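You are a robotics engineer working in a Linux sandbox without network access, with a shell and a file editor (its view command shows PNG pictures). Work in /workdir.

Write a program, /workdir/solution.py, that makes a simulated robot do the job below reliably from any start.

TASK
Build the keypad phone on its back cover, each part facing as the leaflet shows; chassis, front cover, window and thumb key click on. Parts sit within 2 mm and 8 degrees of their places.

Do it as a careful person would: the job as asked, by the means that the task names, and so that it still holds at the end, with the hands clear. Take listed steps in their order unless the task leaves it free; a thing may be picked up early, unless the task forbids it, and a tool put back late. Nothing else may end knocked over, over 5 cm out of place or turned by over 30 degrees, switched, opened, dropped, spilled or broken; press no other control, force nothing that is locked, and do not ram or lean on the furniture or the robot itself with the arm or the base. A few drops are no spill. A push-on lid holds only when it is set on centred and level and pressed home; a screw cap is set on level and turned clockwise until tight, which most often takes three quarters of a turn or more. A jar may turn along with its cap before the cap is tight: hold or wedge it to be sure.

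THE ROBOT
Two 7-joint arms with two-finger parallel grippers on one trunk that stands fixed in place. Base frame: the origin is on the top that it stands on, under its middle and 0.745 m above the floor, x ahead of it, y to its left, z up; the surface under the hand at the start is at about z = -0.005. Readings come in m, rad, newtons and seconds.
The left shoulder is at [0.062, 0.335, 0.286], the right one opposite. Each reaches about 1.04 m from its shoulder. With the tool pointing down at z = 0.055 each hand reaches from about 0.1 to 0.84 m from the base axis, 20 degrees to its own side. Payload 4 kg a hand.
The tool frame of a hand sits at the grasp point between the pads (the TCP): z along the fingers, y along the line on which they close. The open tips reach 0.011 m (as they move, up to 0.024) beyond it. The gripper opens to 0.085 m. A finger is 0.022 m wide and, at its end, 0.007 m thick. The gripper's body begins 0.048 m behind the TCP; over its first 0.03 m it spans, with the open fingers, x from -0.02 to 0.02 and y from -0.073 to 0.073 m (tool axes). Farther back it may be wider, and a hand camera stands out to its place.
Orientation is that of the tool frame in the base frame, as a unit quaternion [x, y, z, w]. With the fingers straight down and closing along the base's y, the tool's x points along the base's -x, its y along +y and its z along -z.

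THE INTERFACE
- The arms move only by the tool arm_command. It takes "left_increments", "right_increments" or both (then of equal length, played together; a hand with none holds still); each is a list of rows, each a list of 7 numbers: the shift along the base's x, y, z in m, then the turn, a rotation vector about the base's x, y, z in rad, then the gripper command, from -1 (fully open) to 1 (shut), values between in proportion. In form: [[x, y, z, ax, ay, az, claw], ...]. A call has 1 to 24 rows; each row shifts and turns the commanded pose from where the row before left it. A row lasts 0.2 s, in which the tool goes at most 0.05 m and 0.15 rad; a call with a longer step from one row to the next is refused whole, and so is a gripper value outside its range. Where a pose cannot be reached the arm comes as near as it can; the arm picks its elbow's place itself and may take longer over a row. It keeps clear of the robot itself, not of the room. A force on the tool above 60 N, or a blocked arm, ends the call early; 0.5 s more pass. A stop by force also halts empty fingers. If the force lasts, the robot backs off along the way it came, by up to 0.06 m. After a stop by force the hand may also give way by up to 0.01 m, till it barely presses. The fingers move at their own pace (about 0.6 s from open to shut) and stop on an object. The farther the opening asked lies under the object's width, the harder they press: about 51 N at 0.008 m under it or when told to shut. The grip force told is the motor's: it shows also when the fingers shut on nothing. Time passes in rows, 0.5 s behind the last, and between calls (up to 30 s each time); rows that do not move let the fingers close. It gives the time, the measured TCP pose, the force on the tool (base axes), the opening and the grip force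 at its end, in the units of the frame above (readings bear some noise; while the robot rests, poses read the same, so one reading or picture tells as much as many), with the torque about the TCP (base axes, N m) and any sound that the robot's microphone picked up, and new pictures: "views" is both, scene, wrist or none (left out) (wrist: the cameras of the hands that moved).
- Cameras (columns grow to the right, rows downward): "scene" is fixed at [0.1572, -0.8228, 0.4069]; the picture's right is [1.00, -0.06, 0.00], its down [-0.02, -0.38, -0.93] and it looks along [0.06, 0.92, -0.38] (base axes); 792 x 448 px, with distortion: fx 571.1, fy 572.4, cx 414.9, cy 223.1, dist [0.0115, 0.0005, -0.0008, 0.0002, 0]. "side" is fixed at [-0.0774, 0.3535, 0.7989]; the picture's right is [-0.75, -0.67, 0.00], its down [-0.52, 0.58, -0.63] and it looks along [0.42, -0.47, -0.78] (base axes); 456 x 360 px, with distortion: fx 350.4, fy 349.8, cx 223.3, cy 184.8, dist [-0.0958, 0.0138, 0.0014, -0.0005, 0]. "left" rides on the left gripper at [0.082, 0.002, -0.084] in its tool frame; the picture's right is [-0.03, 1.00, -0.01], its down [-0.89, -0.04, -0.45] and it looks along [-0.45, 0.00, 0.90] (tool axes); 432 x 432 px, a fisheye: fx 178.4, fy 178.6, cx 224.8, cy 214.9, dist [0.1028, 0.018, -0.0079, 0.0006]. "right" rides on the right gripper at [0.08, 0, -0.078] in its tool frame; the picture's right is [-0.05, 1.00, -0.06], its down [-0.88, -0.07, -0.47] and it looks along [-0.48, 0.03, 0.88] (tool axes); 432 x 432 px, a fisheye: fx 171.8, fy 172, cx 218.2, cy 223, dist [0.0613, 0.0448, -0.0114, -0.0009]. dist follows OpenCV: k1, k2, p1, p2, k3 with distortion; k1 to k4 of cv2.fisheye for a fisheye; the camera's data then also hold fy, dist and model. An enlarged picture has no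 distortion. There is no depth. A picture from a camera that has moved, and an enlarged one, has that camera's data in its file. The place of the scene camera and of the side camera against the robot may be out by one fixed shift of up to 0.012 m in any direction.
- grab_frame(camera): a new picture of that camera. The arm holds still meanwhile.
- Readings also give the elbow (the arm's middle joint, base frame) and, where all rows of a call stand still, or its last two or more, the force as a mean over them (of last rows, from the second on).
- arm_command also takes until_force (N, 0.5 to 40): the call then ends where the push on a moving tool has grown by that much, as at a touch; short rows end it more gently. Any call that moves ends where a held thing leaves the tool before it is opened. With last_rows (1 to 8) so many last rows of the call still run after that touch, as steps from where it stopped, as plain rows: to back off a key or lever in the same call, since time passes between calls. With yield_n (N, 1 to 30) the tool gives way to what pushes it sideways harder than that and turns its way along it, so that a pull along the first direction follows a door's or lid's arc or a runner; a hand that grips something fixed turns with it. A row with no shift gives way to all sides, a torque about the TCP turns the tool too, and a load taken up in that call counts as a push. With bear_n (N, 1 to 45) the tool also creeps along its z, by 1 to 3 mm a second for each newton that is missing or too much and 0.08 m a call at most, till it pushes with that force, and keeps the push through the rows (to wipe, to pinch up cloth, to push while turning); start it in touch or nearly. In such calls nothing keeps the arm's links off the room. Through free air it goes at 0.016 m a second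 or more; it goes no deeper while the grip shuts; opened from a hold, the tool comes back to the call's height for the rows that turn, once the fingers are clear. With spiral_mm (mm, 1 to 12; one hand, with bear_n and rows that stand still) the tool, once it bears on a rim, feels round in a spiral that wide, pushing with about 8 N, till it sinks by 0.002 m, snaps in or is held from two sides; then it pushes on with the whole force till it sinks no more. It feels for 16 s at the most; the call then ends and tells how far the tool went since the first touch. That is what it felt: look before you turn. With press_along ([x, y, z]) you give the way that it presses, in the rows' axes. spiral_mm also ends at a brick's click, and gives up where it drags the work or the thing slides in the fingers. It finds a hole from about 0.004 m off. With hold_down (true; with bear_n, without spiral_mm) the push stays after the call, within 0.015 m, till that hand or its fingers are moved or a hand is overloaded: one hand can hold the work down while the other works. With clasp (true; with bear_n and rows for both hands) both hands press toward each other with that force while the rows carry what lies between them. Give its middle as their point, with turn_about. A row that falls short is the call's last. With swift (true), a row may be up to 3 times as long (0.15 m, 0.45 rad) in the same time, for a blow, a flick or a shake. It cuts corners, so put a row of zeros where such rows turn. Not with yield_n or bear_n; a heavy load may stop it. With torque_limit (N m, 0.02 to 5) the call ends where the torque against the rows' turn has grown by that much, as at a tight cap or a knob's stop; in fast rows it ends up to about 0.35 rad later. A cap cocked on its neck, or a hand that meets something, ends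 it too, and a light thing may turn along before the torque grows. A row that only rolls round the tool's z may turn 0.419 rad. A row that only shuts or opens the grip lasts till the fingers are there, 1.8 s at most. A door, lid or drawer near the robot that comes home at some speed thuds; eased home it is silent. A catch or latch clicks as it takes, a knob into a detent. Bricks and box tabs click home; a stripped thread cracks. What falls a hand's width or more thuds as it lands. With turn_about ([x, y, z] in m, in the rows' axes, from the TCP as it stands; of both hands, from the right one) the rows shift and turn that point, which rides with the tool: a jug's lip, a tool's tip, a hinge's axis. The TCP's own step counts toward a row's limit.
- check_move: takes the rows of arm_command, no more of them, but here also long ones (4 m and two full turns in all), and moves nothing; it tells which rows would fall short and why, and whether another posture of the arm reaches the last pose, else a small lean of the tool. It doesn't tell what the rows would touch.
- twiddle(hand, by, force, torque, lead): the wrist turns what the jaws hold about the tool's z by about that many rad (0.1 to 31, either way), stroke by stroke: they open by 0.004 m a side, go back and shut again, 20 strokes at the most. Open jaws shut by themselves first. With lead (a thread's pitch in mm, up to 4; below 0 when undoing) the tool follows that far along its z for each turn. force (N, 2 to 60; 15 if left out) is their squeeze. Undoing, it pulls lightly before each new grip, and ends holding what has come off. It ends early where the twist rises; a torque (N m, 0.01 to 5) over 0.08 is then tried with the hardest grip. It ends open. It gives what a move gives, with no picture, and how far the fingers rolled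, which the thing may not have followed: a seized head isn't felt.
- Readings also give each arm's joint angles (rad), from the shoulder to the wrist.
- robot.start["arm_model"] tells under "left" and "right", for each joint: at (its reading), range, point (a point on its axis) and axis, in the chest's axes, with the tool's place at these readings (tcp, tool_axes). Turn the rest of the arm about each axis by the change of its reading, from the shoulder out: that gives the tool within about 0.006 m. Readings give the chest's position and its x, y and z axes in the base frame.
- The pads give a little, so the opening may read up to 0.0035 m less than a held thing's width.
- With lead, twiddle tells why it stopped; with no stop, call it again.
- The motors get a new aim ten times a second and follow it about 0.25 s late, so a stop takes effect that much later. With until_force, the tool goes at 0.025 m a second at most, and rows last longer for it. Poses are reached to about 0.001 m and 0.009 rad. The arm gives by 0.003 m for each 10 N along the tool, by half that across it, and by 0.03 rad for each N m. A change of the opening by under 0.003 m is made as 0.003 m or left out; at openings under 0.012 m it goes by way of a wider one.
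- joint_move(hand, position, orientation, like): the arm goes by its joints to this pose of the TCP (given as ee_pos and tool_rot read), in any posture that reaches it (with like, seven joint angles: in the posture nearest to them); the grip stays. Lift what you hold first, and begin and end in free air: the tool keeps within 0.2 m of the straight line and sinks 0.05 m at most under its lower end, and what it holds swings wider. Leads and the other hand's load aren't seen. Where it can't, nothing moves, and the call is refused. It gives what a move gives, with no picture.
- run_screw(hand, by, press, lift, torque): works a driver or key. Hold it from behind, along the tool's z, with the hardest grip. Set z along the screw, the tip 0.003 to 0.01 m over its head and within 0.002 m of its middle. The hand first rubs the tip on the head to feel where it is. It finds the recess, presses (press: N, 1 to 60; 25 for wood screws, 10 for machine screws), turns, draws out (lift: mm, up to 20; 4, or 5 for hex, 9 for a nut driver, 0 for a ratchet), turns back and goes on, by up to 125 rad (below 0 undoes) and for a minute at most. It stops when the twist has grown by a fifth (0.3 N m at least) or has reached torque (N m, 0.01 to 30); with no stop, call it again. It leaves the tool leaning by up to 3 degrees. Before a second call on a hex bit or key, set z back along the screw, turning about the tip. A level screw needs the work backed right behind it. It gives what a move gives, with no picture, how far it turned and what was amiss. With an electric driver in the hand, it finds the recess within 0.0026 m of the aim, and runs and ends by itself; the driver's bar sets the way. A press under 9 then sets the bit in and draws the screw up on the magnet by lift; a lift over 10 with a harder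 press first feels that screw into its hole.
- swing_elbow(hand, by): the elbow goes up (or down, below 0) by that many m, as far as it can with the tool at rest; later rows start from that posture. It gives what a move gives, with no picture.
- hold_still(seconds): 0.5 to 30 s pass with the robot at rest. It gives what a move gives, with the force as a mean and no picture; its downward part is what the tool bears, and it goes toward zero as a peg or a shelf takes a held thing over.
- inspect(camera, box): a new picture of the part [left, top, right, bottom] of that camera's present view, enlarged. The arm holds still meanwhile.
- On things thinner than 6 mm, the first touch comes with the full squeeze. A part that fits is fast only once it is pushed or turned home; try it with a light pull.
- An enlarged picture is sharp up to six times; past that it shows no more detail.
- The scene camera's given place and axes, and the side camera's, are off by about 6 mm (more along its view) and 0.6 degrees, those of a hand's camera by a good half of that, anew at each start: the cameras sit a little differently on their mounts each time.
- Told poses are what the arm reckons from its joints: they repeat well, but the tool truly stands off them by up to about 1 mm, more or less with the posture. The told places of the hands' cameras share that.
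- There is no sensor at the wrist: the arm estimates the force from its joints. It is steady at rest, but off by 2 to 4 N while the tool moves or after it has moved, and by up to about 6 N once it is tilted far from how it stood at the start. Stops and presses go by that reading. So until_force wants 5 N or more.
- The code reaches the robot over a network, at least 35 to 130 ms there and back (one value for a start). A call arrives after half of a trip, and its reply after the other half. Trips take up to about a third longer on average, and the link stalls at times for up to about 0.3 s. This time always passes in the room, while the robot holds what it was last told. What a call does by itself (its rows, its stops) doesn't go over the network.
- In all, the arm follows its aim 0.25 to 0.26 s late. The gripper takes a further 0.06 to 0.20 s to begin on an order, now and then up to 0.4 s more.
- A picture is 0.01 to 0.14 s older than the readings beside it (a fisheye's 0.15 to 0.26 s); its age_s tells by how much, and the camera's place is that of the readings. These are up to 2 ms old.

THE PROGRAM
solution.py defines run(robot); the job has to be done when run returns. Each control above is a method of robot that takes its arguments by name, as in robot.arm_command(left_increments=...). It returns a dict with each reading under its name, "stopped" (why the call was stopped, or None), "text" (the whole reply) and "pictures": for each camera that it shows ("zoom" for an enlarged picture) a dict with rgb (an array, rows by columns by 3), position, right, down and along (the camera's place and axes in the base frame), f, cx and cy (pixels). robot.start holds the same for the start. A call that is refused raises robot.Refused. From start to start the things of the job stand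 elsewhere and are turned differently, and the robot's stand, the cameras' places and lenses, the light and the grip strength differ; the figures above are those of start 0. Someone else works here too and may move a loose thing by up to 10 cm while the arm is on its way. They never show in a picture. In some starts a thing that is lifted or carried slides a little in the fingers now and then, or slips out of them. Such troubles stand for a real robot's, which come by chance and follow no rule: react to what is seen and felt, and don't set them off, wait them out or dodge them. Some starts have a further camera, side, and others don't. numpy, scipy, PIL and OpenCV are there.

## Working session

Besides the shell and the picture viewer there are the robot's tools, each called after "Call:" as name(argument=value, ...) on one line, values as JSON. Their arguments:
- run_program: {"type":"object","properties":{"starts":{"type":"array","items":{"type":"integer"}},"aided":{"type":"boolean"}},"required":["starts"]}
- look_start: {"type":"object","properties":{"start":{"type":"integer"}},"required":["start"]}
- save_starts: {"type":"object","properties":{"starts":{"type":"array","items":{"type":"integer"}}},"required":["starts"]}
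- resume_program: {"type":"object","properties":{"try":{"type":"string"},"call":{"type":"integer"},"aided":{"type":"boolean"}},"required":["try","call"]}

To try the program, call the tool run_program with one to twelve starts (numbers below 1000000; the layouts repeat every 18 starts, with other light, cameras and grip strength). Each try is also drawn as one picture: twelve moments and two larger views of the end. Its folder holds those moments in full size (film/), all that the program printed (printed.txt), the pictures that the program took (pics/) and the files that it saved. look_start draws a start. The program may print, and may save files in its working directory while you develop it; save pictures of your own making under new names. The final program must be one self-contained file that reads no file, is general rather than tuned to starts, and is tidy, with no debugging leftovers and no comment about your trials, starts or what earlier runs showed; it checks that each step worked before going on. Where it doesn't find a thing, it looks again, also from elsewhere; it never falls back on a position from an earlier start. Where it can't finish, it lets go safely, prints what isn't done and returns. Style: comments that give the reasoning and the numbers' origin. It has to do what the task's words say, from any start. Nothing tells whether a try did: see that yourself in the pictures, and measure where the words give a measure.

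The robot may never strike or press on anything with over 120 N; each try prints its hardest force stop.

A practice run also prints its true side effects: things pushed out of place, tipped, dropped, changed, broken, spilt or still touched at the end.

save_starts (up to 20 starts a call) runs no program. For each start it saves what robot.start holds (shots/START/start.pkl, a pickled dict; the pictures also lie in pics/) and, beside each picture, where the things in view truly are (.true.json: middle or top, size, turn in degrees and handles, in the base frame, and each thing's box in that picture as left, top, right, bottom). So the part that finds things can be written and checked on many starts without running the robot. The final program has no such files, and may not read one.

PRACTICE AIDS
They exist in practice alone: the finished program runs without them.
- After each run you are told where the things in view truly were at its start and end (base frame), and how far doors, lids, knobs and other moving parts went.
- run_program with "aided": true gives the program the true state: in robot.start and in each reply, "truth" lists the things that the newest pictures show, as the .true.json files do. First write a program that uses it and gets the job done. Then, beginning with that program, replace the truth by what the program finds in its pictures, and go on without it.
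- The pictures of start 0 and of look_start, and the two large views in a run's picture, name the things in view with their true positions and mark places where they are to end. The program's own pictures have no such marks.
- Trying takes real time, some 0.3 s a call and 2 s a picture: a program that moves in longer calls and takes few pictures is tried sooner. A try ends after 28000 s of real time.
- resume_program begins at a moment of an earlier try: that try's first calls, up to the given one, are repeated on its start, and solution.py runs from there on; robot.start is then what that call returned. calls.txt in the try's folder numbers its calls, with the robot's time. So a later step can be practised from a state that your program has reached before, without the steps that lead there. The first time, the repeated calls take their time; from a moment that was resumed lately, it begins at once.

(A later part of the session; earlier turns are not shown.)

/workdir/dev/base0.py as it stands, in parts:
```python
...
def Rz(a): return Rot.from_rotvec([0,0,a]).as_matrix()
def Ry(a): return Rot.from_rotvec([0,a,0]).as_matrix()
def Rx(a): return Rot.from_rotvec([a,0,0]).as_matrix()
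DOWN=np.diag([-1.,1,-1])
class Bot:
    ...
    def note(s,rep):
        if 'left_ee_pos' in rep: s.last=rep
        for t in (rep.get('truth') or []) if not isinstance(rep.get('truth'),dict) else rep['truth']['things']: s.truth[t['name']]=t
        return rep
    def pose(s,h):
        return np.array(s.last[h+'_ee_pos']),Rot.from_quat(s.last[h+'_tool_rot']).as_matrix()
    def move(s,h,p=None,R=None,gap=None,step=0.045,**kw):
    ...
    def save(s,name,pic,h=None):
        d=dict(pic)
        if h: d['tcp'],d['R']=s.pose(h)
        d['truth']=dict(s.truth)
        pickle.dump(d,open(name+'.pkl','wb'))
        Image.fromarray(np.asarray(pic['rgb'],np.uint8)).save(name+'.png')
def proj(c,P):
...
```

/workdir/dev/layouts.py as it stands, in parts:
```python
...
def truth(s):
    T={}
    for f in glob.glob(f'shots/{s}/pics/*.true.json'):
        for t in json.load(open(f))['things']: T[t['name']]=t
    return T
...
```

View /tmp/m.png

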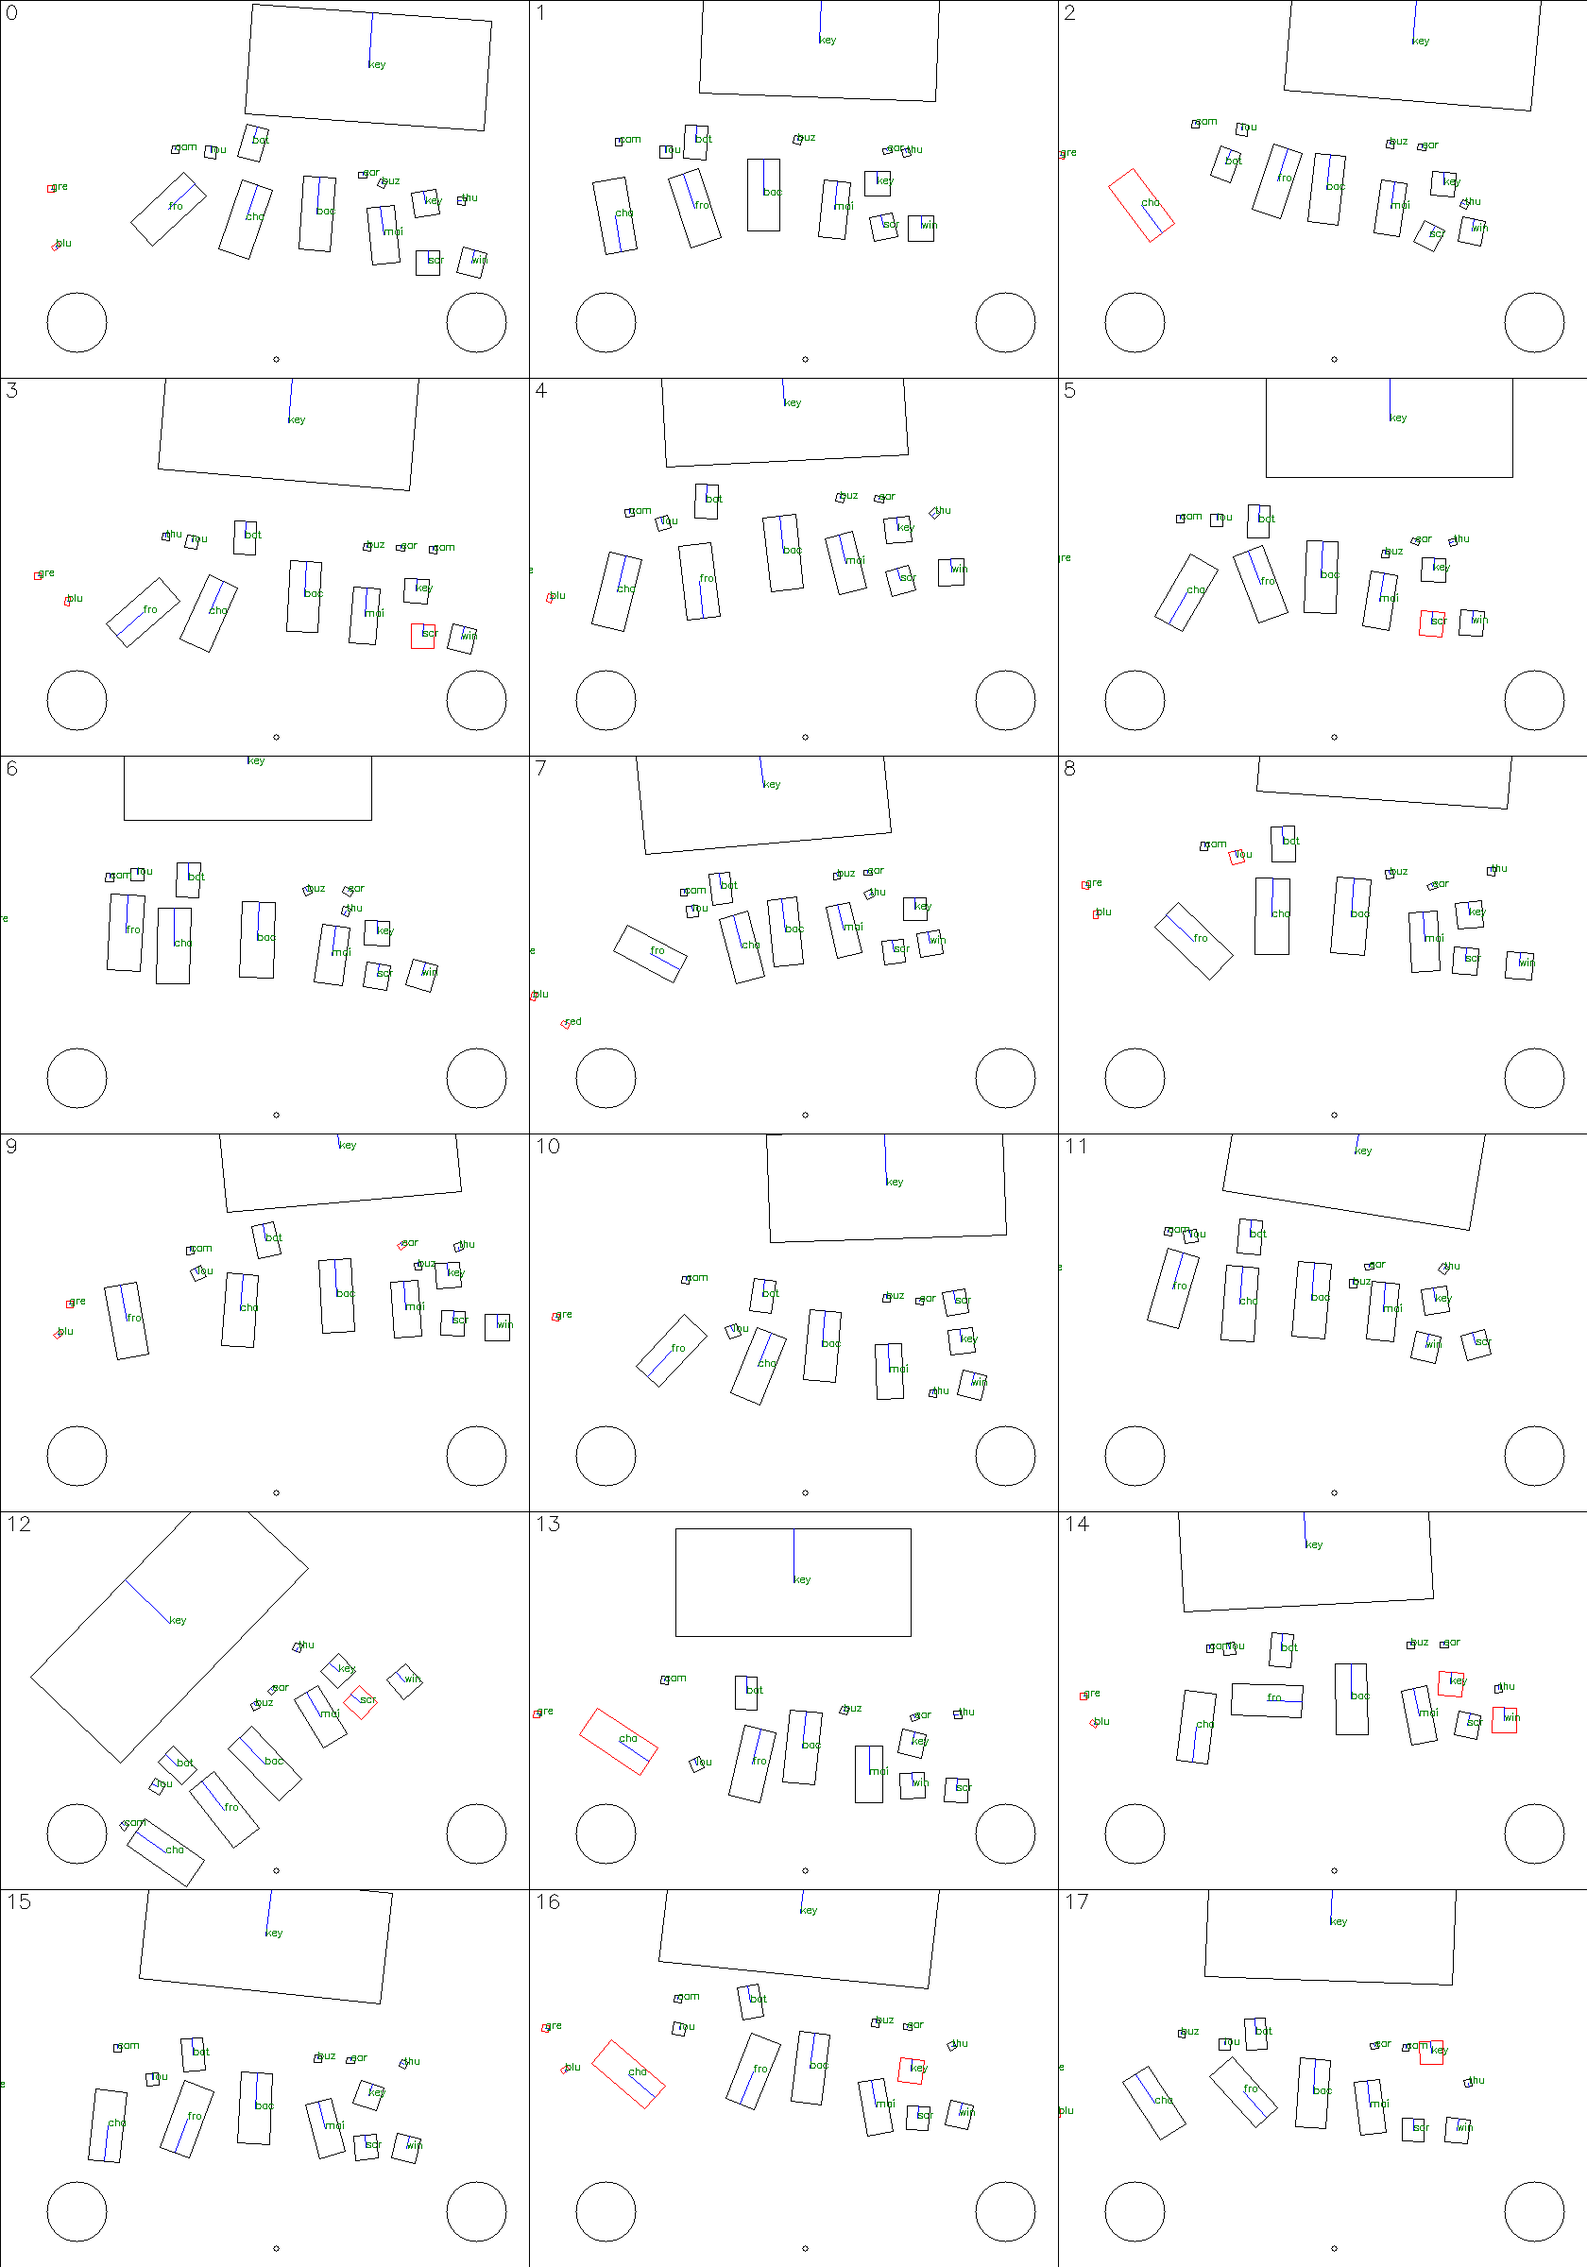

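```bash
cd /workdir
cat dev/base0.py > solution.py; cat >> solution.py <<'E'
def run(robot):
    b=Bot(robot); T=dict(b.truth); h='right'
    cnt=[0]
    def cam():
        c=robot.start['pictures'][h]; p0=np.array(robot.start[h+'_ee_pos']);R0=Rot.from_quat(robot.start[h+'_tool_rot']).as_matrix()
        p,R=b.pose(h); D=R@R0.T; d=dict(c); d['position']=p+D@(c['position']-p0)
        for k in('right','down','along'): d[k]=D@c[k]
        return d
    def zoom(name,P,r):
        c=cam(); u,v=proj(c,P)[0]; w=max(30,r/np.linalg.norm(P-c['position'])*185)
        try: rep=b.note(robot.inspect(camera=h,box=[int(max(0,u-w)),int(max(0,v-w)),int(min(432,u+w)),int(min(432,v+w))]))
        except robot.Refused as e: print('refused',e); return
        z=dict(rep['pictures']['zoom']); z['gap']=b.last[h+'_finger_gap']; z['q']=b.last[h+'_joint angles']
        b.save('%03d_%s'%(cnt[0],name.replace(' ','_')),z,h); cnt[0]+=1
    def go(p,R,**k):
        rep=b.move(h,p,R,**k); b.note(robot.hold_still(seconds=0.5)); p1,R1=b.pose(h)
        print('go',np.round(p,3),'err',np.round((p1-p)*1e3,1),np.round(Rot.from_matrix(R1@R.T).as_rotvec()*1e3),rep[h+'_joint angles'],rep[h+'_ft_force'])
    b.move('left',[0.33,0.40,0.33],DOWN)
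    L=np.array(T['keypad phone leaflet']['centre']); a=np.radians(-4)
    for dy in(.145,.048,-.048,-.145):
        go(L+Rz(a)@[-0.045,dy,0.15],Ry(-0.45)@DOWN)
        for dz in (.062,-.005): zoom('leaf',L+Rz(a)@[dz*0.7,dy,dz],0.055)
    B=np.array(T['back cover']['centre'])
    go([0.15,-0.1,0.15],DOWN)
    for g in(0.085,0.06,0.04,0.02,0.012,0.0):
        b.move(h,gap=g); b.note(robot.hold_still(seconds=0.5)); p,R=b.pose(h); print('gap',g,b.last[h+'_finger_gap'])
        zoom('fing',p+R@[0,0,0.0],0.03+g/2)
        if g>0.05:
            for s in(-1,1): zoom('fing',p+R@[0,s*g/2,0.0],0.025)
    b.move(h,gap=0.085)
    for yaw,pit,rol,d in[(0,0,0,.16),(0.8,0,0,.16),(1.57,0,0,.16),(-0.8,0,0,.16),(-1.57,0,0,.16),(-2.4,0,0,.16),(0,0.45,0,.16),(0,-0.3,0,.18),(0,0.2,.4,.17),(0,0.2,-.4,.17),(0,0.2,0,.28)]:
        R=Rz(yaw)@Rx(rol)@Ry(pit)@DOWN
        p=B-R@(np.array([0.08,0,-0.078])+d*np.array([-.3,0,.954]))
        go(p,R); zoom('cal',B,0.075)
    for n in ['back cover','chassis','front cover','main board','screen window','thumb key','keypad','screen module','buzzer motor','earpiece','phone battery','loudspeaker','camera module']:
        t=T[n]; P=np.array(t['centre']); Q=Rz(np.radians(t['yaw'])); big=t['size'][1]>0.08
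        ys=[-.037,0,.037] if big else [0]; r=0.033 if max(t['size'])>0.03 else 0.018
        for y in ys:
            C=P+Q@[0,y,0]; R=Ry(0.4)@DOWN
            go(C+[0,0,0.135]-R@[0.08,0,-0.078],R); zoom(n,C,r)
        for off,R in[([-0.13,0,0.125],DOWN),([-0.03,0.12,0.125],Rz(-0.9)@DOWN),([-0.03,-0.12,0.125],Rz(0.9)@DOWN)]:
            if P[1]<-0.24 and P[0]<0.2 and off[1]<=0: off,R=[0.12,0.03,0.125],Rz(-2.2)@DOWN
            go(P+off-R@[0.08,0,-0.078],R)
            for y in ys: zoom(n,P+Q@[0,y,0],r)
    # small steps and touch
    go([0.19,0.115,0.05],DOWN,gap=0)
    for d in[0.0002]*6+[-0.0002]*6+[0,0]:
        rep=b.note(robot.arm_command(right_increments=[[d,d,d,0,0,d*10,1]])); print(d,rep['right_ee_pos'],rep['right_tool_rot'],rep['right_ft_force'])
    rep=b.note(robot.arm_command(right_increments=[[0,0,-0.0015,0,0,0,1]]*24,until_force=6)); print(rep['text'])
    for d in[-0.0005]*4+[0.0005]*8:
        rep=b.note(robot.arm_command(right_increments=[[0,0,d,0,0,0,1]])); print(d,rep['right_ee_pos'],rep['right_tool_rot'],rep['right_ft_force'])
    print(robot.check_move(right_increments=[[0,0,0.1,0,0,0,1],[0,0,0,0,0,3,1],[-0.13,-0.4,0,0,0,0,1]]))
    print(robot.check_move(right_increments=[[0,0,0.1,0,0,0,1]]))
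    go([0.19,0.115,0.1],DOWN)
E
```

```text
(no output)
```

Call:
run_program(starts=[0], aided=true)

```text
start 0: the program ran to its end; ended at 306 s after 312 calls; force stops 0; side effects: none; picture: runs/005_start0/film.png
truly, at the start (base frame, m): phone battery middle [0.357, 0.039, 0.01], turned -106.0 degrees; loudspeaker middle [0.342, 0.109, 0.009], turned -95.0 degrees; camera module middle [0.346, 0.167, 0.009], turned -94.0 degrees; buzzer motor middle [0.29, -0.174, 0.002], turned -114.0 degrees; earpiece middle [0.304, -0.143, 0.002], turned -92.0 degrees; main board middle [0.205, -0.177, 0.008], turned -84.0 degrees; screen module middle [0.159, -0.251, 0.008], turned -90.0 degrees; keypad middle [0.257, -0.247, 0.011], turned -81.0 degrees; chassis middle [0.23, 0.051, 0.006], turned -109.0 degrees; front cover middle [0.248, 0.179, 0.004], turned -137.0 degrees; screen window middle [0.159, -0.323, 0.007], turned -104.0 degrees; thumb key middle [0.261, -0.306, 0.001], turned -5.0 degrees; keypad phone leaflet middle [0.482, -0.152, 0.12], turned -94.0 degrees; back cover middle [0.24, -0.067, 0.002], turned -94.0 degrees
truly, at the end (base frame, m): phone battery middle [0.357, 0.039, 0.01], turned -106.0 degrees; loudspeaker middle [0.342, 0.109, 0.009], turned -95.0 degrees; camera module middle [0.346, 0.167, 0.009], turned -94.0 degrees; buzzer motor middle [0.29, -0.174, 0.002], turned -114.0 degrees; earpiece middle [0.304, -0.143, 0.002], turned -92.0 degrees; main board middle [0.205, -0.177, 0.008], turned -84.0 degrees; screen module middle [0.159, -0.251, 0.008], turned -90.0 degrees; keypad middle [0.257, -0.247, 0.011], turned -81.0 degrees; chassis middle [0.23, 0.051, 0.006], turned -109.0 degrees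; front cover middle [0.248, 0.179, 0.004], turned -137.0 degrees; screen window middle [0.159, -0.323, 0.007], turned -104.0 degrees; thumb key middle [0.261, -0.306, 0.001], turned -5.0 degrees; back cover middle [0.24, -0.067, 0.002], turned -94.0 degrees; blue small plug middle [0.186, 0.365, -0.001], turned 123.0 degrees; green round plug middle [0.281, 0.373, 0.0], turned 176.0 degrees; red small plug middle [0.163, 0.437, -0.001], turned -173.0 degrees
y row is in reach': '', 'truth': [{'name': 'phone battery', 'centre': [0.357, 0.039, 0.01], 'size': [0.037, 0.055, 0.008], 'yaw': -106.0, 'tilt': 0, 'foot_top_z': [0.006, 0.013]}, {'name': 'loudspeaker', 'centre': [0.342, 0.109, 0.009], 'size': [0.02, 0.02, 0.007], 'yaw': -95.0, 'tilt': 0, 'foot_top_z': [0.006, 0.013]}, {'name': 'camera module', 'centre': [0.346, 0.167, 0.009], 'size': [0.012, 0.012, 0.007], 'yaw': -94.0, 'tilt': 0, 'foot_top_z': [0.006, 0.013]}, {'name': 'buzzer motor', 'centre': [0.29, -0.174, 0.002], 'size': [0.012, 0.012, 0.006], 'yaw': -114.0, 'tilt': 0, 'foot_top_z': [-0.001, 0.005]}, {'name': 'earpiece', 'centre': [0.304, -0.143, 0.002], 'size': [0.014, 0.009, 0.006], 'yaw': -92.0, 'tilt': 0, 'foot_top_z': [-0.001, 0.005]}, {'name': 'main board', 'centre': [0.205, -0.177, 0.008], 'size': [0.045, 0.094, 0.005], 'yaw': -84.0, 'tilt': 0, 'foot_top_z': [0.006, 0.011]}, {'name': 'screen module', 'centre': [0.159, -0.251, 0.008], 'size': [0.039, 0.041, 0.004], 'yaw': -90.0, 'tilt': 0, 'foot_top_z': [0.006, 0.01]}, {'name': 'keypad', 'centre': [0.257, -0.247, 0.011], 'size': [0.041, 0.041, 0.01], 'yaw': -81.0, 'tilt': 0, 'foot_top_z': [0.006, 0.015]}, {'name': 'chassis', 'centre': [0.23, 0.051, 0.006], 'size': [0.053, 0.121, 0.014], 'yaw': -109.0, 'tilt': 0, 'foot_top_z': [-0.001, 0.012]}, {'name':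 'front cover', 'centre': [0.248, 0.179, 0.004], 'size': [0.053, 0.121, 0.011], 'yaw': -137.0, 'tilt': 0, 'foot_top_z': [-0.001, 0.01]}, {'name': 'screen window', 'centre': [0.159, -0.323, 0.007], 'size': [0.041, 0.043, 0.003], 'yaw': -104.0, 'tilt': 0, 'foot_top_z': [0.006, 0.008]}, {'name': 'thumb key', 'centre': [0.261, -0.306, 0.001], 'size': [0.013, 0.013, 0.005], 'yaw': -5.0, 'tilt': 0, 'foot_top_z': [-0.001, 0.004]}, {'name': 'back cover', 'centre': [0.24, -0.067, 0.002], 'size': [0.053, 0.121, 0.008], 'yaw': -94.0, 'tilt': 0, 'foot_top_z': [-0.001, 0.006]}, {'name': 'blue small plug', 'centre': [0.186, 0.365, -0.001], 'size': [0.013, 0.008, 0.044], 'yaw': 123.0, 'tilt': 90, 'foot_top_z': [-0.005, 0.003]}, {'name': 'green round plug', 'centre': [0.281, 0.373, 0.0], 'size': [0.011, 0.011, 0.046], 'yaw': 176.0, 'tilt': 90, 'foot_top_z': [-0.005, 0.006]}, {'name': 'red small plug', 'centre': [0.163, 0.437, -0.001], 'size': [0.013, 0.008, 0.044], 'yaw': -173.0, 'tilt': 90, 'foot_top_z': [-0.005, 0.003]}], 'pictures': {}}
go [0.19  0.115 0.1  ] err [-0.8  0.2  0.1] [ 6.  0. -6.] [0.822, 0.74, -0.74, 1.733, 0.618, 0.906, 1.312] [0.6, -1.6, 0.3]
```

```bash
cd /workdir && cut -c1-330 runs/005_start0/printed.txt | awk 'NR<24 || NR>81' | grep -v -e '^left' -e '^chest'; grep -c . runs/005_start0/printed.txt; grep -e refused -e stopped runs/005_start0/printed.txt | cut -c1-200
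python3 - <<'E'
from PIL import Image
import glob
fs=sorted(glob.glob('/workdir/runs/005_start0/*_leaf.png'))
M=Image.new('RGB',(432*4,864))
for i,f in enumerate(fs): M.paste(Image.open(f).rotate(180),(i//2*432,i%2*432))
M.save('/tmp/m.png')
E
```

```text
go [ 0.447 -0.004  0.27 ] err [ 0.9 -0.7  0.3] [-2.  2.  2.] [0.175, 0.553, -1.127, 1.681, 0.998, 1.215, 1.566] [-0.2, 1.1, 2.0]
go [ 0.44  -0.101  0.27 ] err [ 0.3 -0.1  0.3] [ 2. -2. -2.] [-0.211, 0.389, -1.262, 1.911, 0.906, 1.025, 1.698] [0.1, 0.3, 1.2]
go [ 0.434 -0.197  0.27 ] err [-0.2  1.4  0.3] [ 2. -2. -2.] [-0.805, 0.309, -1.576, 2.066, 0.82, 0.878, 1.943] [1.3, -0.5, 0.7]
go [ 0.427 -0.294  0.27 ] err [-0.2  0.1  0. ] [-5. -4.  3.] [-1.29, 0.485, -1.897, 2.161, 0.916, 0.923, 2.093] [-1.0, -0.4, 0.6]
go [ 0.15 -0.1   0.15] err [-0.1 -0.2 -0.7] [-4.  2. -2.] [0.225, 0.307, -1.157, 2.316, 0.417, 0.749, 1.457] [-0.9, 0.0, 0.1]
gap 0.085 0.0853
gap 0.06 0.0601
gap 0.04 0.04
gap 0.02 0.02
gap 0.012 0.012
gap 0.0 0.0
go [ 0.272 -0.067  0.077] err [-0.9  0.4  1.2] [ 2.  2. -2.] [0.295, 0.627, -0.831, 2.161, 0.761, 0.675, 1.48] [-0.3, -0.9, -0.6]
go [ 0.262 -0.044  0.077] err [ 0.4 -0.3 -0.2] [3. 3. 4.] [0.255, 0.752, -1.025, 2.117, 0.922, 0.813, 2.082] [0.8, -2.0, 0.9]
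go [ 0.24  -0.035  0.077] err [ 0.5 -0.1 -0.7] [-3.  0.  4.] [0.258, 0.853, -1.18, 2.129, 1.042, 0.939, 2.651] [-0.1, -0.6, 1.3]
go [ 0.262 -0.09   0.077] err [ 0.1  0.4 -0.8] [-7.  5. -4.] [0.405, 0.524, -0.616, 2.232, 0.581, 0.553, 0.867] [0.3, -0.4, 1.6]
go [ 0.24  -0.099  0.077] err [ 0.2 -0.2 -0.3] [-1. -4. -2.] [0.604, 0.438, -0.393, 2.309, 0.391, 0.454, 0.25] [-0.5, -1.0, 0.1]
go [ 0.216 -0.089  0.077] err [0.2 0.2 0.7] [-2. -1.  1.] [0.866, 0.401, -0.162, 2.327, 0.154, 0.424, -0.414] [0.3, -0.7, 0.5]
go [ 0.301 -0.067  0.055] err [ 0.3  0.7 -0.1] [-2. -0.  0.] [-0.007, 1.093, -1.093, 1.782, 0.634, 1.122, 1.843] [-0.5, 0.5, -0.6]
go [ 0.237 -0.067  0.099] err [ 0.2 -0.1 -0.7] [1. 1. 4.] [0.709, 0.456, -0.7, 2.342, 1.073, 0.672, 0.857] [-0.1, -0.1, -0.1]
go [ 0.285 -0.097  0.073] err [ 0.1 -0.   0.2] [ 1. -2.  2.] [-0.38, 0.906, -1.152, 2.276, 0.836, 0.49, 1.871] [-1.0, -0.4, 0.4]
go [ 0.285 -0.037  0.073] err [-0.   0.4  0.4] [ 1. -1. -4.] [0.478, 0.97, -0.85, 1.621, 0.623, 1.356, 1.555] [-0.3, 0.9, -0.2]
go [ 0.274 -0.067  0.188] err [ 0.  -0.5 -0.5] [-2. -4. -2.] [-0.035, 0.62, -1.206, 1.895, 0.449, 1.131, 1.799] [0.2, -0.6, 0.0]
go [ 0.246 -0.064  0.034] err [-0.   0.2 -0. ] [-3.  1.  5.] [0.106, 0.997, -0.963, 1.97, 0.609, 0.871, 1.766] [-0.9, -0.3, 0.4]
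go [0.366 0.11  0.056] err [-0.1 -0.1 -0.8] [ 0.  0. -7.] [0.501, 1.009, -0.885, 1.485, 0.846, 1.059, 2.454] [-1.6, 0.0, 0.5]
go [0.19  0.115 0.05 ] err [0.1 0.3 1.3] [-4.  0.  4.] [0.864, 0.822, -0.674, 1.759, 0.684, 0.812, 1.267] [0.1, -1.3, -0.3]
0.0002 [0.1901, 0.1153, 0.0514] [-0.002, 1.0, -0.002, 0.0] [0.2, -1.4, -0.3]
0.0002 [0.1901, 0.1153, 0.0514] [-0.002, 1.0, -0.002, 0.0] [0.1, -1.4, -0.3]
0.0002 [0.1901, 0.1153, 0.0514] [-0.002, 1.0, -0.002, 0.0] [0.2, -1.4, -0.3]
0.0002 [0.1901, 0.1158, 0.0513] [-0.006, 1.0, -0.002, 0.0] [-0.7, -0.8, 0.0]
0.0002 [0.1902, 0.1158, 0.0515] [-0.006, 1.0, -0.002, 0.0] [-0.7, -0.8, 0.0]
0.0002 [0.1911, 0.1156, 0.0525] [-0.006, 1.0, -0.002, 0.0] [-1.7, -1.6, -0.3]
-0.0002 [0.1911, 0.1156, 0.0525] [-0.006, 1.0, -0.002, 0.0] [-1.7, -1.6, -0.2]
-0.0002 [0.1902, 0.1156, 0.0511] [-0.006, 1.0, -0.002, 0.0] [-1.2, -2.0, -0.4]
-0.0002 [0.1902, 0.1156, 0.0512] [-0.006, 1.0, -0.002, 0.0] [-1.2, -2.0, -0.5]
-0.0002 [0.1902, 0.1156, 0.0511] [-0.002, 1.0, -0.002, 0.0] [-0.9, -1.4, -0.3]
-0.0002 [0.189, 0.1149, 0.0515] [-0.002, 1.0, -0.002, 0.0] [-1.1, -1.4, 0.4]
-0.0002 [0.189, 0.115, 0.0515] [-0.002, 1.0, -0.002, 0.0] [-1.1, -1.4, 0.4]
0 [0.189, 0.1149, 0.0515] [-0.002, 1.0, -0.002, 0.0] [-1.1, -1.3, 0.4]
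0 [0.189, 0.1149, 0.0515] [-0.002, 1.0, -0.002, 0.0] [-1.1, -1.3, 0.4]
time_s: 294.2
right_ee_pos: [0.1891, 0.1144, 0.0224]
right_tool_rot: [-0.002, 1.0, -0.002, 0.0]
right_ft_force: [0.0, -0.7, 1.1]
right_wrist_torque: [0.18, -0.09, 0.23]
right_finger_gap: 0.0
right_grip_force: 38.1
right_joint angles: [0.888, 0.871, -0.634, 1.777, 0.728, 0.749, 1.234]
right_elbow: [0.2672, -0.0869, 0.5602]
right joints allow a turn about the tool's z of: [5.585, -2.094]
stopped in row 23 (right hand): the force on the tool changed by as much as was asked; the commanded pose now lies on the row's line, as far along as the tool got
-0.0005 [0.1892, 0.1145, 0.0224] [-0.002, 1.0, -0.002, 0.0] [-0.1, -0.6, 0.5]
-0.0005 [0.1892, 0.1145, 0.0224] [-0.002, 1.0, -0.002, 0.0] [-0.1, -1.2, 2.8]
-0.0005 [0.1892, 0.1145, 0.0224] [-0.002, 1.0, -0.002, 0.0] [-0.1, -1.2, 2.9]
-0.0005 [0.1892, 0.1145, 0.0224] [-0.002, 1.0, -0.002, 0.0] [-0.2, -1.9, 5.1]
0.0005 [0.1892, 0.1145, 0.0224] [-0.002, 1.0, -0.002, 0.0] [-0.2, -1.9, 5.1]
0.0005 [0.1892, 0.1145, 0.0224] [-0.002, 1.0, -0.002, 0.0] [-0.1, -1.2, 3.2]
0.0005 [0.1892, 0.1145, 0.0224] [-0.002, 1.0, -0.002, 0.0] [0.0, -1.2, 3.1]
0.0005 [0.1892, 0.1144, 0.0224] [-0.002, 1.0, -0.002, 0.0] [0.2, -0.7, 0.8]
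0.0005 [0.1892, 0.1145, 0.0224] [-0.002, 1.0, -0.002, 0.0] [0.1, -0.6, 0.4]
0.0005 [0.1892, 0.1148, 0.0235] [-0.002, 1.0, -0.002, 0.0] [0.0, -1.0, -0.3]
0.0005 [0.1892, 0.1148, 0.0234] [-0.002, 1.0, -0.002, 0.0] [0.0, -1.0, -0.3]
0.0005 [0.1892, 0.1145, 0.0244] [-0.002, 1.0, -0.002, 0.0] [0.1, -1.6, -0.4]
{'stopped': None, 'text': 'right hand would fall short: row 2, 3 (row 2: joint 6, 7 at its end (1 is at the shoulder); short by 0.001 m and 0.681 rad; no clear posture reaches the last pose from here)', 'right hand would fall short': 'row 2, 3 (row 2: joint 6, 7 at its end (1 is at the shoulder); short by 0.001 m and 0.681 rad; 
{'stopped': None, 'text': 'every row is in reach', 'every row is in reach': '', 'truth': [{'name': 'phone battery', 'centre': [0.357, 0.039, 0.01], 'size': [0.037, 0.055, 0.008], 'yaw': -106.0, 'tilt': 0, 'foot_top_z': [0.006, 0.013]}, {'name': 'loudspeaker', 'centre': [0.342, 0.109, 0.009], 'size': [0.02, 0.02, 0.007], 'yaw': -
go [0.19  0.115 0.1  ] err [-0.8  0.2  0.1] [ 6.  0. -6.] [0.822, 0.74, -0.74, 1.733, 0.618, 0.906, 1.312] [0.6, -1.6, 0.3]
133
stopped in row 23 (right hand): the force on the tool changed by as much as was asked; the commanded pose now lies on the row's line, as far along as the tool got
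{'stopped': None, 'text': 'right hand would fall short: row 2, 3 (row 2: joint 6, 7 at its end (1 is at the shoulder); short by 0.001 m and 0.681 rad; no clear posture reaches the last pose from here)
{'stopped': None, 'text': 'every row is in reach', 'every row is in reach': '', 'truth': [{'name': 'phone battery', 'centre': [0.357, 0.039, 0.01], 'size': [0.037, 0.055, 0.008], 'yaw': -106.0, 'tilt'
```

View /tmp/m.png

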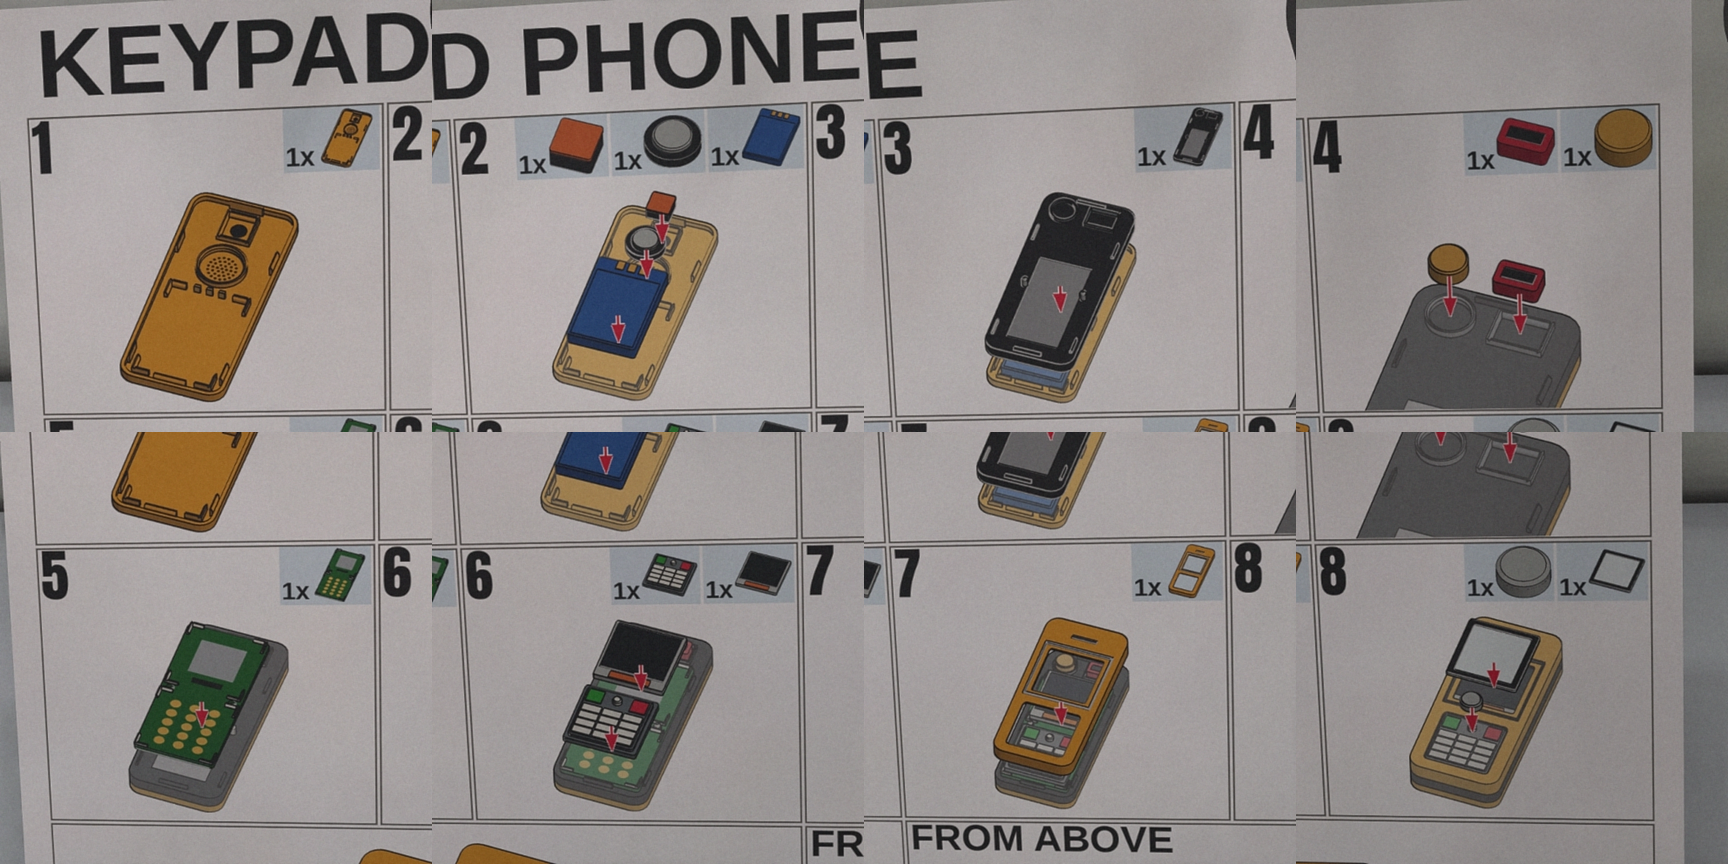

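```bash
cd /workdir
cat dev/base0.py > solution.py; cat >> solution.py <<'E'
def run(robot):
    b=Bot(robot); h='right'
    b.move('left',[0.33,0.40,0.33],DOWN)
    b.move(h,[0.26,-0.06,0.08],DOWN); robot.hold_still(seconds=1)
    log=[]
    for ax,st in((0,1e-4),(2,1e-4),(5,1e-3)):
        c=0
        for d in[st]*30+[-st]*30:
            row=[0]*6+[-1]; row[ax]=d; c+=d
            rep=robot.arm_command(right_increments=[row]); log.append((ax,c,rep['right_ee_pos'],rep['right_tool_rot'],rep['right_joint angles'],rep['time_s']))
    for i in range(12):
        ax=i//4; row=[0]*6+[-1]; row[ax]=0.02*(-1)**i; r2=list(row); r2[ax]*=-1
        rep=robot.arm_command(right_increments=[row,r2]); log.append((9,0,rep['right_ee_pos'],rep['right_tool_rot'],rep['right_joint angles'],rep['time_s']))
        rep=robot.hold_still(seconds=1); log.append((10,0,rep['right_ee_pos'],rep['right_tool_rot'],rep['right_joint angles'],rep['time_s']))
    pickle.dump(log,open('log.pkl','wb'))
E
```

```text
(no output)
```

Call:
run_program(starts=[0], aided=true)

```text
start 0: the program ran to its end; ended at 177 s after 207 calls; force stops 0; side effects: none; picture: runs/006_start0/film.png
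truly, at the start (base frame, m): phone battery middle [0.357, 0.039, 0.01], turned -106.0 degrees; loudspeaker middle [0.342, 0.109, 0.009], turned -95.0 degrees; camera module middle [0.346, 0.167, 0.009], turned -94.0 degrees; buzzer motor middle [0.29, -0.174, 0.002], turned -114.0 degrees; earpiece middle [0.304, -0.143, 0.002], turned -92.0 degrees; main board middle [0.205, -0.177, 0.008], turned -84.0 degrees; screen module middle [0.159, -0.251, 0.008], turned -90.0 degrees; keypad middle [0.257, -0.247, 0.011], turned -81.0 degrees; chassis middle [0.23, 0.051, 0.006], turned -109.0 degrees; front cover middle [0.248, 0.179, 0.004], turned -137.0 degrees; screen window middle [0.159, -0.323, 0.007], turned -104.0 degrees; thumb key middle [0.261, -0.306, 0.001], turned -5.0 degrees; keypad phone leaflet middle [0.482, -0.152, 0.12], turned -94.0 degrees; back cover middle [0.24, -0.067, 0.002], turned -94.0 degrees
truly, at the end (base frame, m): phone battery middle [0.357, 0.039, 0.01], turned -106.0 degrees; loudspeaker middle [0.342, 0.109, 0.009], turned -95.0 degrees; camera module middle [0.346, 0.167, 0.009], turned -94.0 degrees; buzzer motor middle [0.29, -0.174, 0.002], turned -114.0 degrees; earpiece middle [0.304, -0.143, 0.002], turned -92.0 degrees; main board middle [0.205, -0.177, 0.008], turned -84.0 degrees; screen module middle [0.159, -0.251, 0.008], turned -90.0 degrees; keypad middle [0.257, -0.247, 0.011], turned -81.0 degrees; chassis middle [0.23, 0.051, 0.006], turned -109.0 degrees; front cover middle [0.248, 0.179, 0.004], turned -137.0 degrees; screen window middle [0.159, -0.323, 0.007], turned -104.0 degrees; thumb key middle [0.261, -0.306, 0.001], turned -5.0 degrees; back cover middle [0.24, -0.067, 0.002], turned -94.0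 degrees; keypad phone leaflet middle [0.482, -0.152, 0.12], turned -94.0 degrees; green round plug middle [0.281, 0.373, 0.0], turned 176.0 degrees; wiring chart middle [0.581, 0.592, 0.218], turned -100.0 degrees
```

```bash
cd /workdir && python3 - <<'E'
import pickle,glob,numpy as np
log=pickle.load(open(sorted(glob.glob('runs/*/log.pkl'))[-1],'rb'))
last=None
for ax,c,p,r,q,t in log:
    v=np.r_[np.array(p)*1e3-[260,-60,80],np.array(r)[[0,2,3]]*100]
    if last is None or np.abs(v-last).max()>0.16 or ax>9: print(ax,round(c*1e3,1),np.round(v[:3],1),np.round(v[3:]*20),np.round((np.array(q)-log[0][4])*1e3).astype(int),t)
    last=v
E
```

```text
0 0.1 [ 0.3  0.5 -0.2] [0. 0. 0.] [0 0 0 0 0 0 0] 10.6
0 0.6 [ 1.4  0.3 -0.3] [0. 2. 0.] [-2  0  0 -2  0  0  3] 14.4
0 1.6 [ 2.6  0.3 -0.3] [0. 2. 0.] [-5  2  0 -4  0  2  5] 22.0
0 2.6 [ 3.5  0.2 -0.3] [0. 2. 0.] [-7  2  0 -5  0  2  8] 29.6
0 2.2 [ 2.4  0.4 -0.4] [0. 0. 0.] [-3  2  0 -4  0  2  5] 38.7
0 1.2 [1.8 0.4 0. ] [0. 0. 0.] [-3  0 -2 -2 -2  2  5] 46.4
0 0.6 [ 0.8  0.3 -0.1] [0. 0. 0.] [-2 -1 -2  0 -2  0  1] 50.9
2 0.5 [0.7 0.4 1. ] [0. 2. 0.] [-3 -3 -4 -2 -5  2  3] 59.3
2 1.5 [0.8 0.4 1.9] [0. 2. 0.] [-5 -5 -7 -4 -9  5  7] 66.9
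2 2.5 [0.9 0.5 3.1] [0. 2. 0.] [ -7  -5  -9  -4 -10   7   8] 74.5
2 2.1 [0.4 0.3 1.9] [0. 0. 0.] [-5 -3 -7 -2 -7  5  7] 85.1
2 1.1 [0.7 0.4 0.8] [0. 0. 0.] [-3 -1 -4 -2 -5  2  3] 92.7
2 0.1 [ 0.8  0.6 -0.1] [0. 2. 0.] [-2  0  0 -2 -2  0  1] 100.4
2 -0.0 [ 0.6  0.5 -0.2] [0. 2. 0.] [ 0  0  0  0 -2  0  1] 101.1
5 5.0 [ 0.7  0.5 -0.2] [-8.  2.  0.] [-2  0 -2  0  0  0  8] 104.9
5 14.0 [ 0.6  0.5 -0.2] [-18.   2.   0.] [-3  2 -4  0  2  2 15] 111.8
5 22.0 [ 0.7  0.5 -0.2] [-26.   2.   0.] [-3  4 -7  0  4  3 22] 117.9
5 30.0 [ 0.7  0.5 -0.3] [-34.   2.   0.] [-5  4 -9  0  5  5 29] 124.0
5 27.0 [ 0.6  0.5 -0.3] [-26.   2.   0.] [-3  4 -6  0  4  3 22] 126.2
5 19.0 [ 0.5  0.5 -0.4] [-18.   2.   0.] [-2  2 -4  0  2  2 15] 132.3
5 18.0 [ 0.7  0.5 -0.3] [-18.   2.   0.] [-2  2 -4  0  2  2 15] 133.1
5 10.0 [ 0.6  0.5 -0.4] [-8.  2.  0.] [-2  0 -2  0  0  0  7] 139.2
5 2.0 [0.5 0.4 0.1] [0. 2. 0.] [ 0 -1  0  0 -2 -2  0] 145.2
5 1.0 [0.3 0.3 0. ] [0. 2. 0.] [ 0 -1  0  0 -2 -2  1] 146.0
9 0.0 [ 1.   0.4 -0.3] [0. 0. 2.] [ 2 -1  3  0 -2 -2  1] 147.7
10 0.0 [ 1.   0.6 -0.2] [0. 2. 0.] [ 0 -1  1 -2 -2 -2  3] 149.3
9 0.0 [ 0.4 -0.1  0.4] [ 0.  2. -2.] [-3 -3  0  0 -5 -2  7] 150.2
10 0.0 [ 0.6 -0.1  0.6] [0. 2. 0.] [-2 -5  0  0 -5 -2  5] 151.8
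9 0.0 [0.8 0.  0.2] [0. 0. 2.] [ 2 -5  3  0 -5 -4  3] 152.8
10 0.0 [0.7 0.2 0.2] [0. 2. 0.] [ 0 -3  3  0 -5 -4  7] 154.3
9 0.0 [ 0.4 -0.2  0.4] [0. 2. 0.] [ -9   2 -11   0   4   5  -4] 155.3
10 0.0 [ 0.4 -0.2  0.4] [0. 2. 0.] [ -7   2 -11   2   4   5  -5] 156.8
9 0.0 [0.4 0.4 0.1] [0. 2. 0.] [-5  2 -7  2  5  2 -5] 157.8
10 0.0 [0.4 0.3 0.1] [0. 2. 0.] [-3  2 -7  0  4  3 -4] 159.4
9 0.0 [ 0.5  0.5 -0.2] [0. 0. 0.] [-2  2 -6 -2  2  3 -4] 160.3
10 0.0 [ 0.5  0.5 -0.2] [0. 2. 0.] [-3  2 -6  0  4  2 -4] 161.9
9 0.0 [ 0.5  0.5 -0.4] [0. 2. 0.] [-2  0 -4  2  4  0 -4] 162.8
10 0.0 [ 0.5  0.5 -0.4] [0. 2. 0.] [-2  2 -4  0  2  2 -2] 164.4
9 0.0 [0.7 0.  0.1] [0. 0. 0.] [-3  0 -4  0 -2  2  0] 165.4
10 0.0 [0.8 0.  0.1] [0. 2. 0.] [-3  0 -4  0  0  0  0] 166.9
9 0.0 [0.  0.2 0.1] [0. 0. 0.] [-2 -1 -2  0 -3  0  0] 167.9
10 0.0 [0.1 0.1 0.3] [0. 2. 0.] [-2 -3 -2  2 -3  0  1] 169.4
9 0.0 [0.1 0.6 0. ] [0. 2. 0.] [ 2 -3  1  2 -2 -4  0] 170.4
10 0.0 [ 0.1  0.6 -0.3] [0. 2. 0.] [ 2 -1  1  0 -2 -4  0] 172.0
9 0.0 [ 0.2 -0.2  0.4] [0. 0. 0.] [ 0 -5  1  2 -5 -2  5] 172.9
10 0.0 [ 0.3 -0.3  0.5] [0. 2. 0.] [-2 -5  1  2 -5 -4  5] 174.5
9 0.0 [-0.1 -0.2  0.1] [0. 2. 0.] [ 2 -7  5  3 -5 -7  3] 175.4
10 0.0 [ 0.  -0.1  0. ] [0. 2. 0.] [ 2 -5  5  2 -5 -5  3] 177.0
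```

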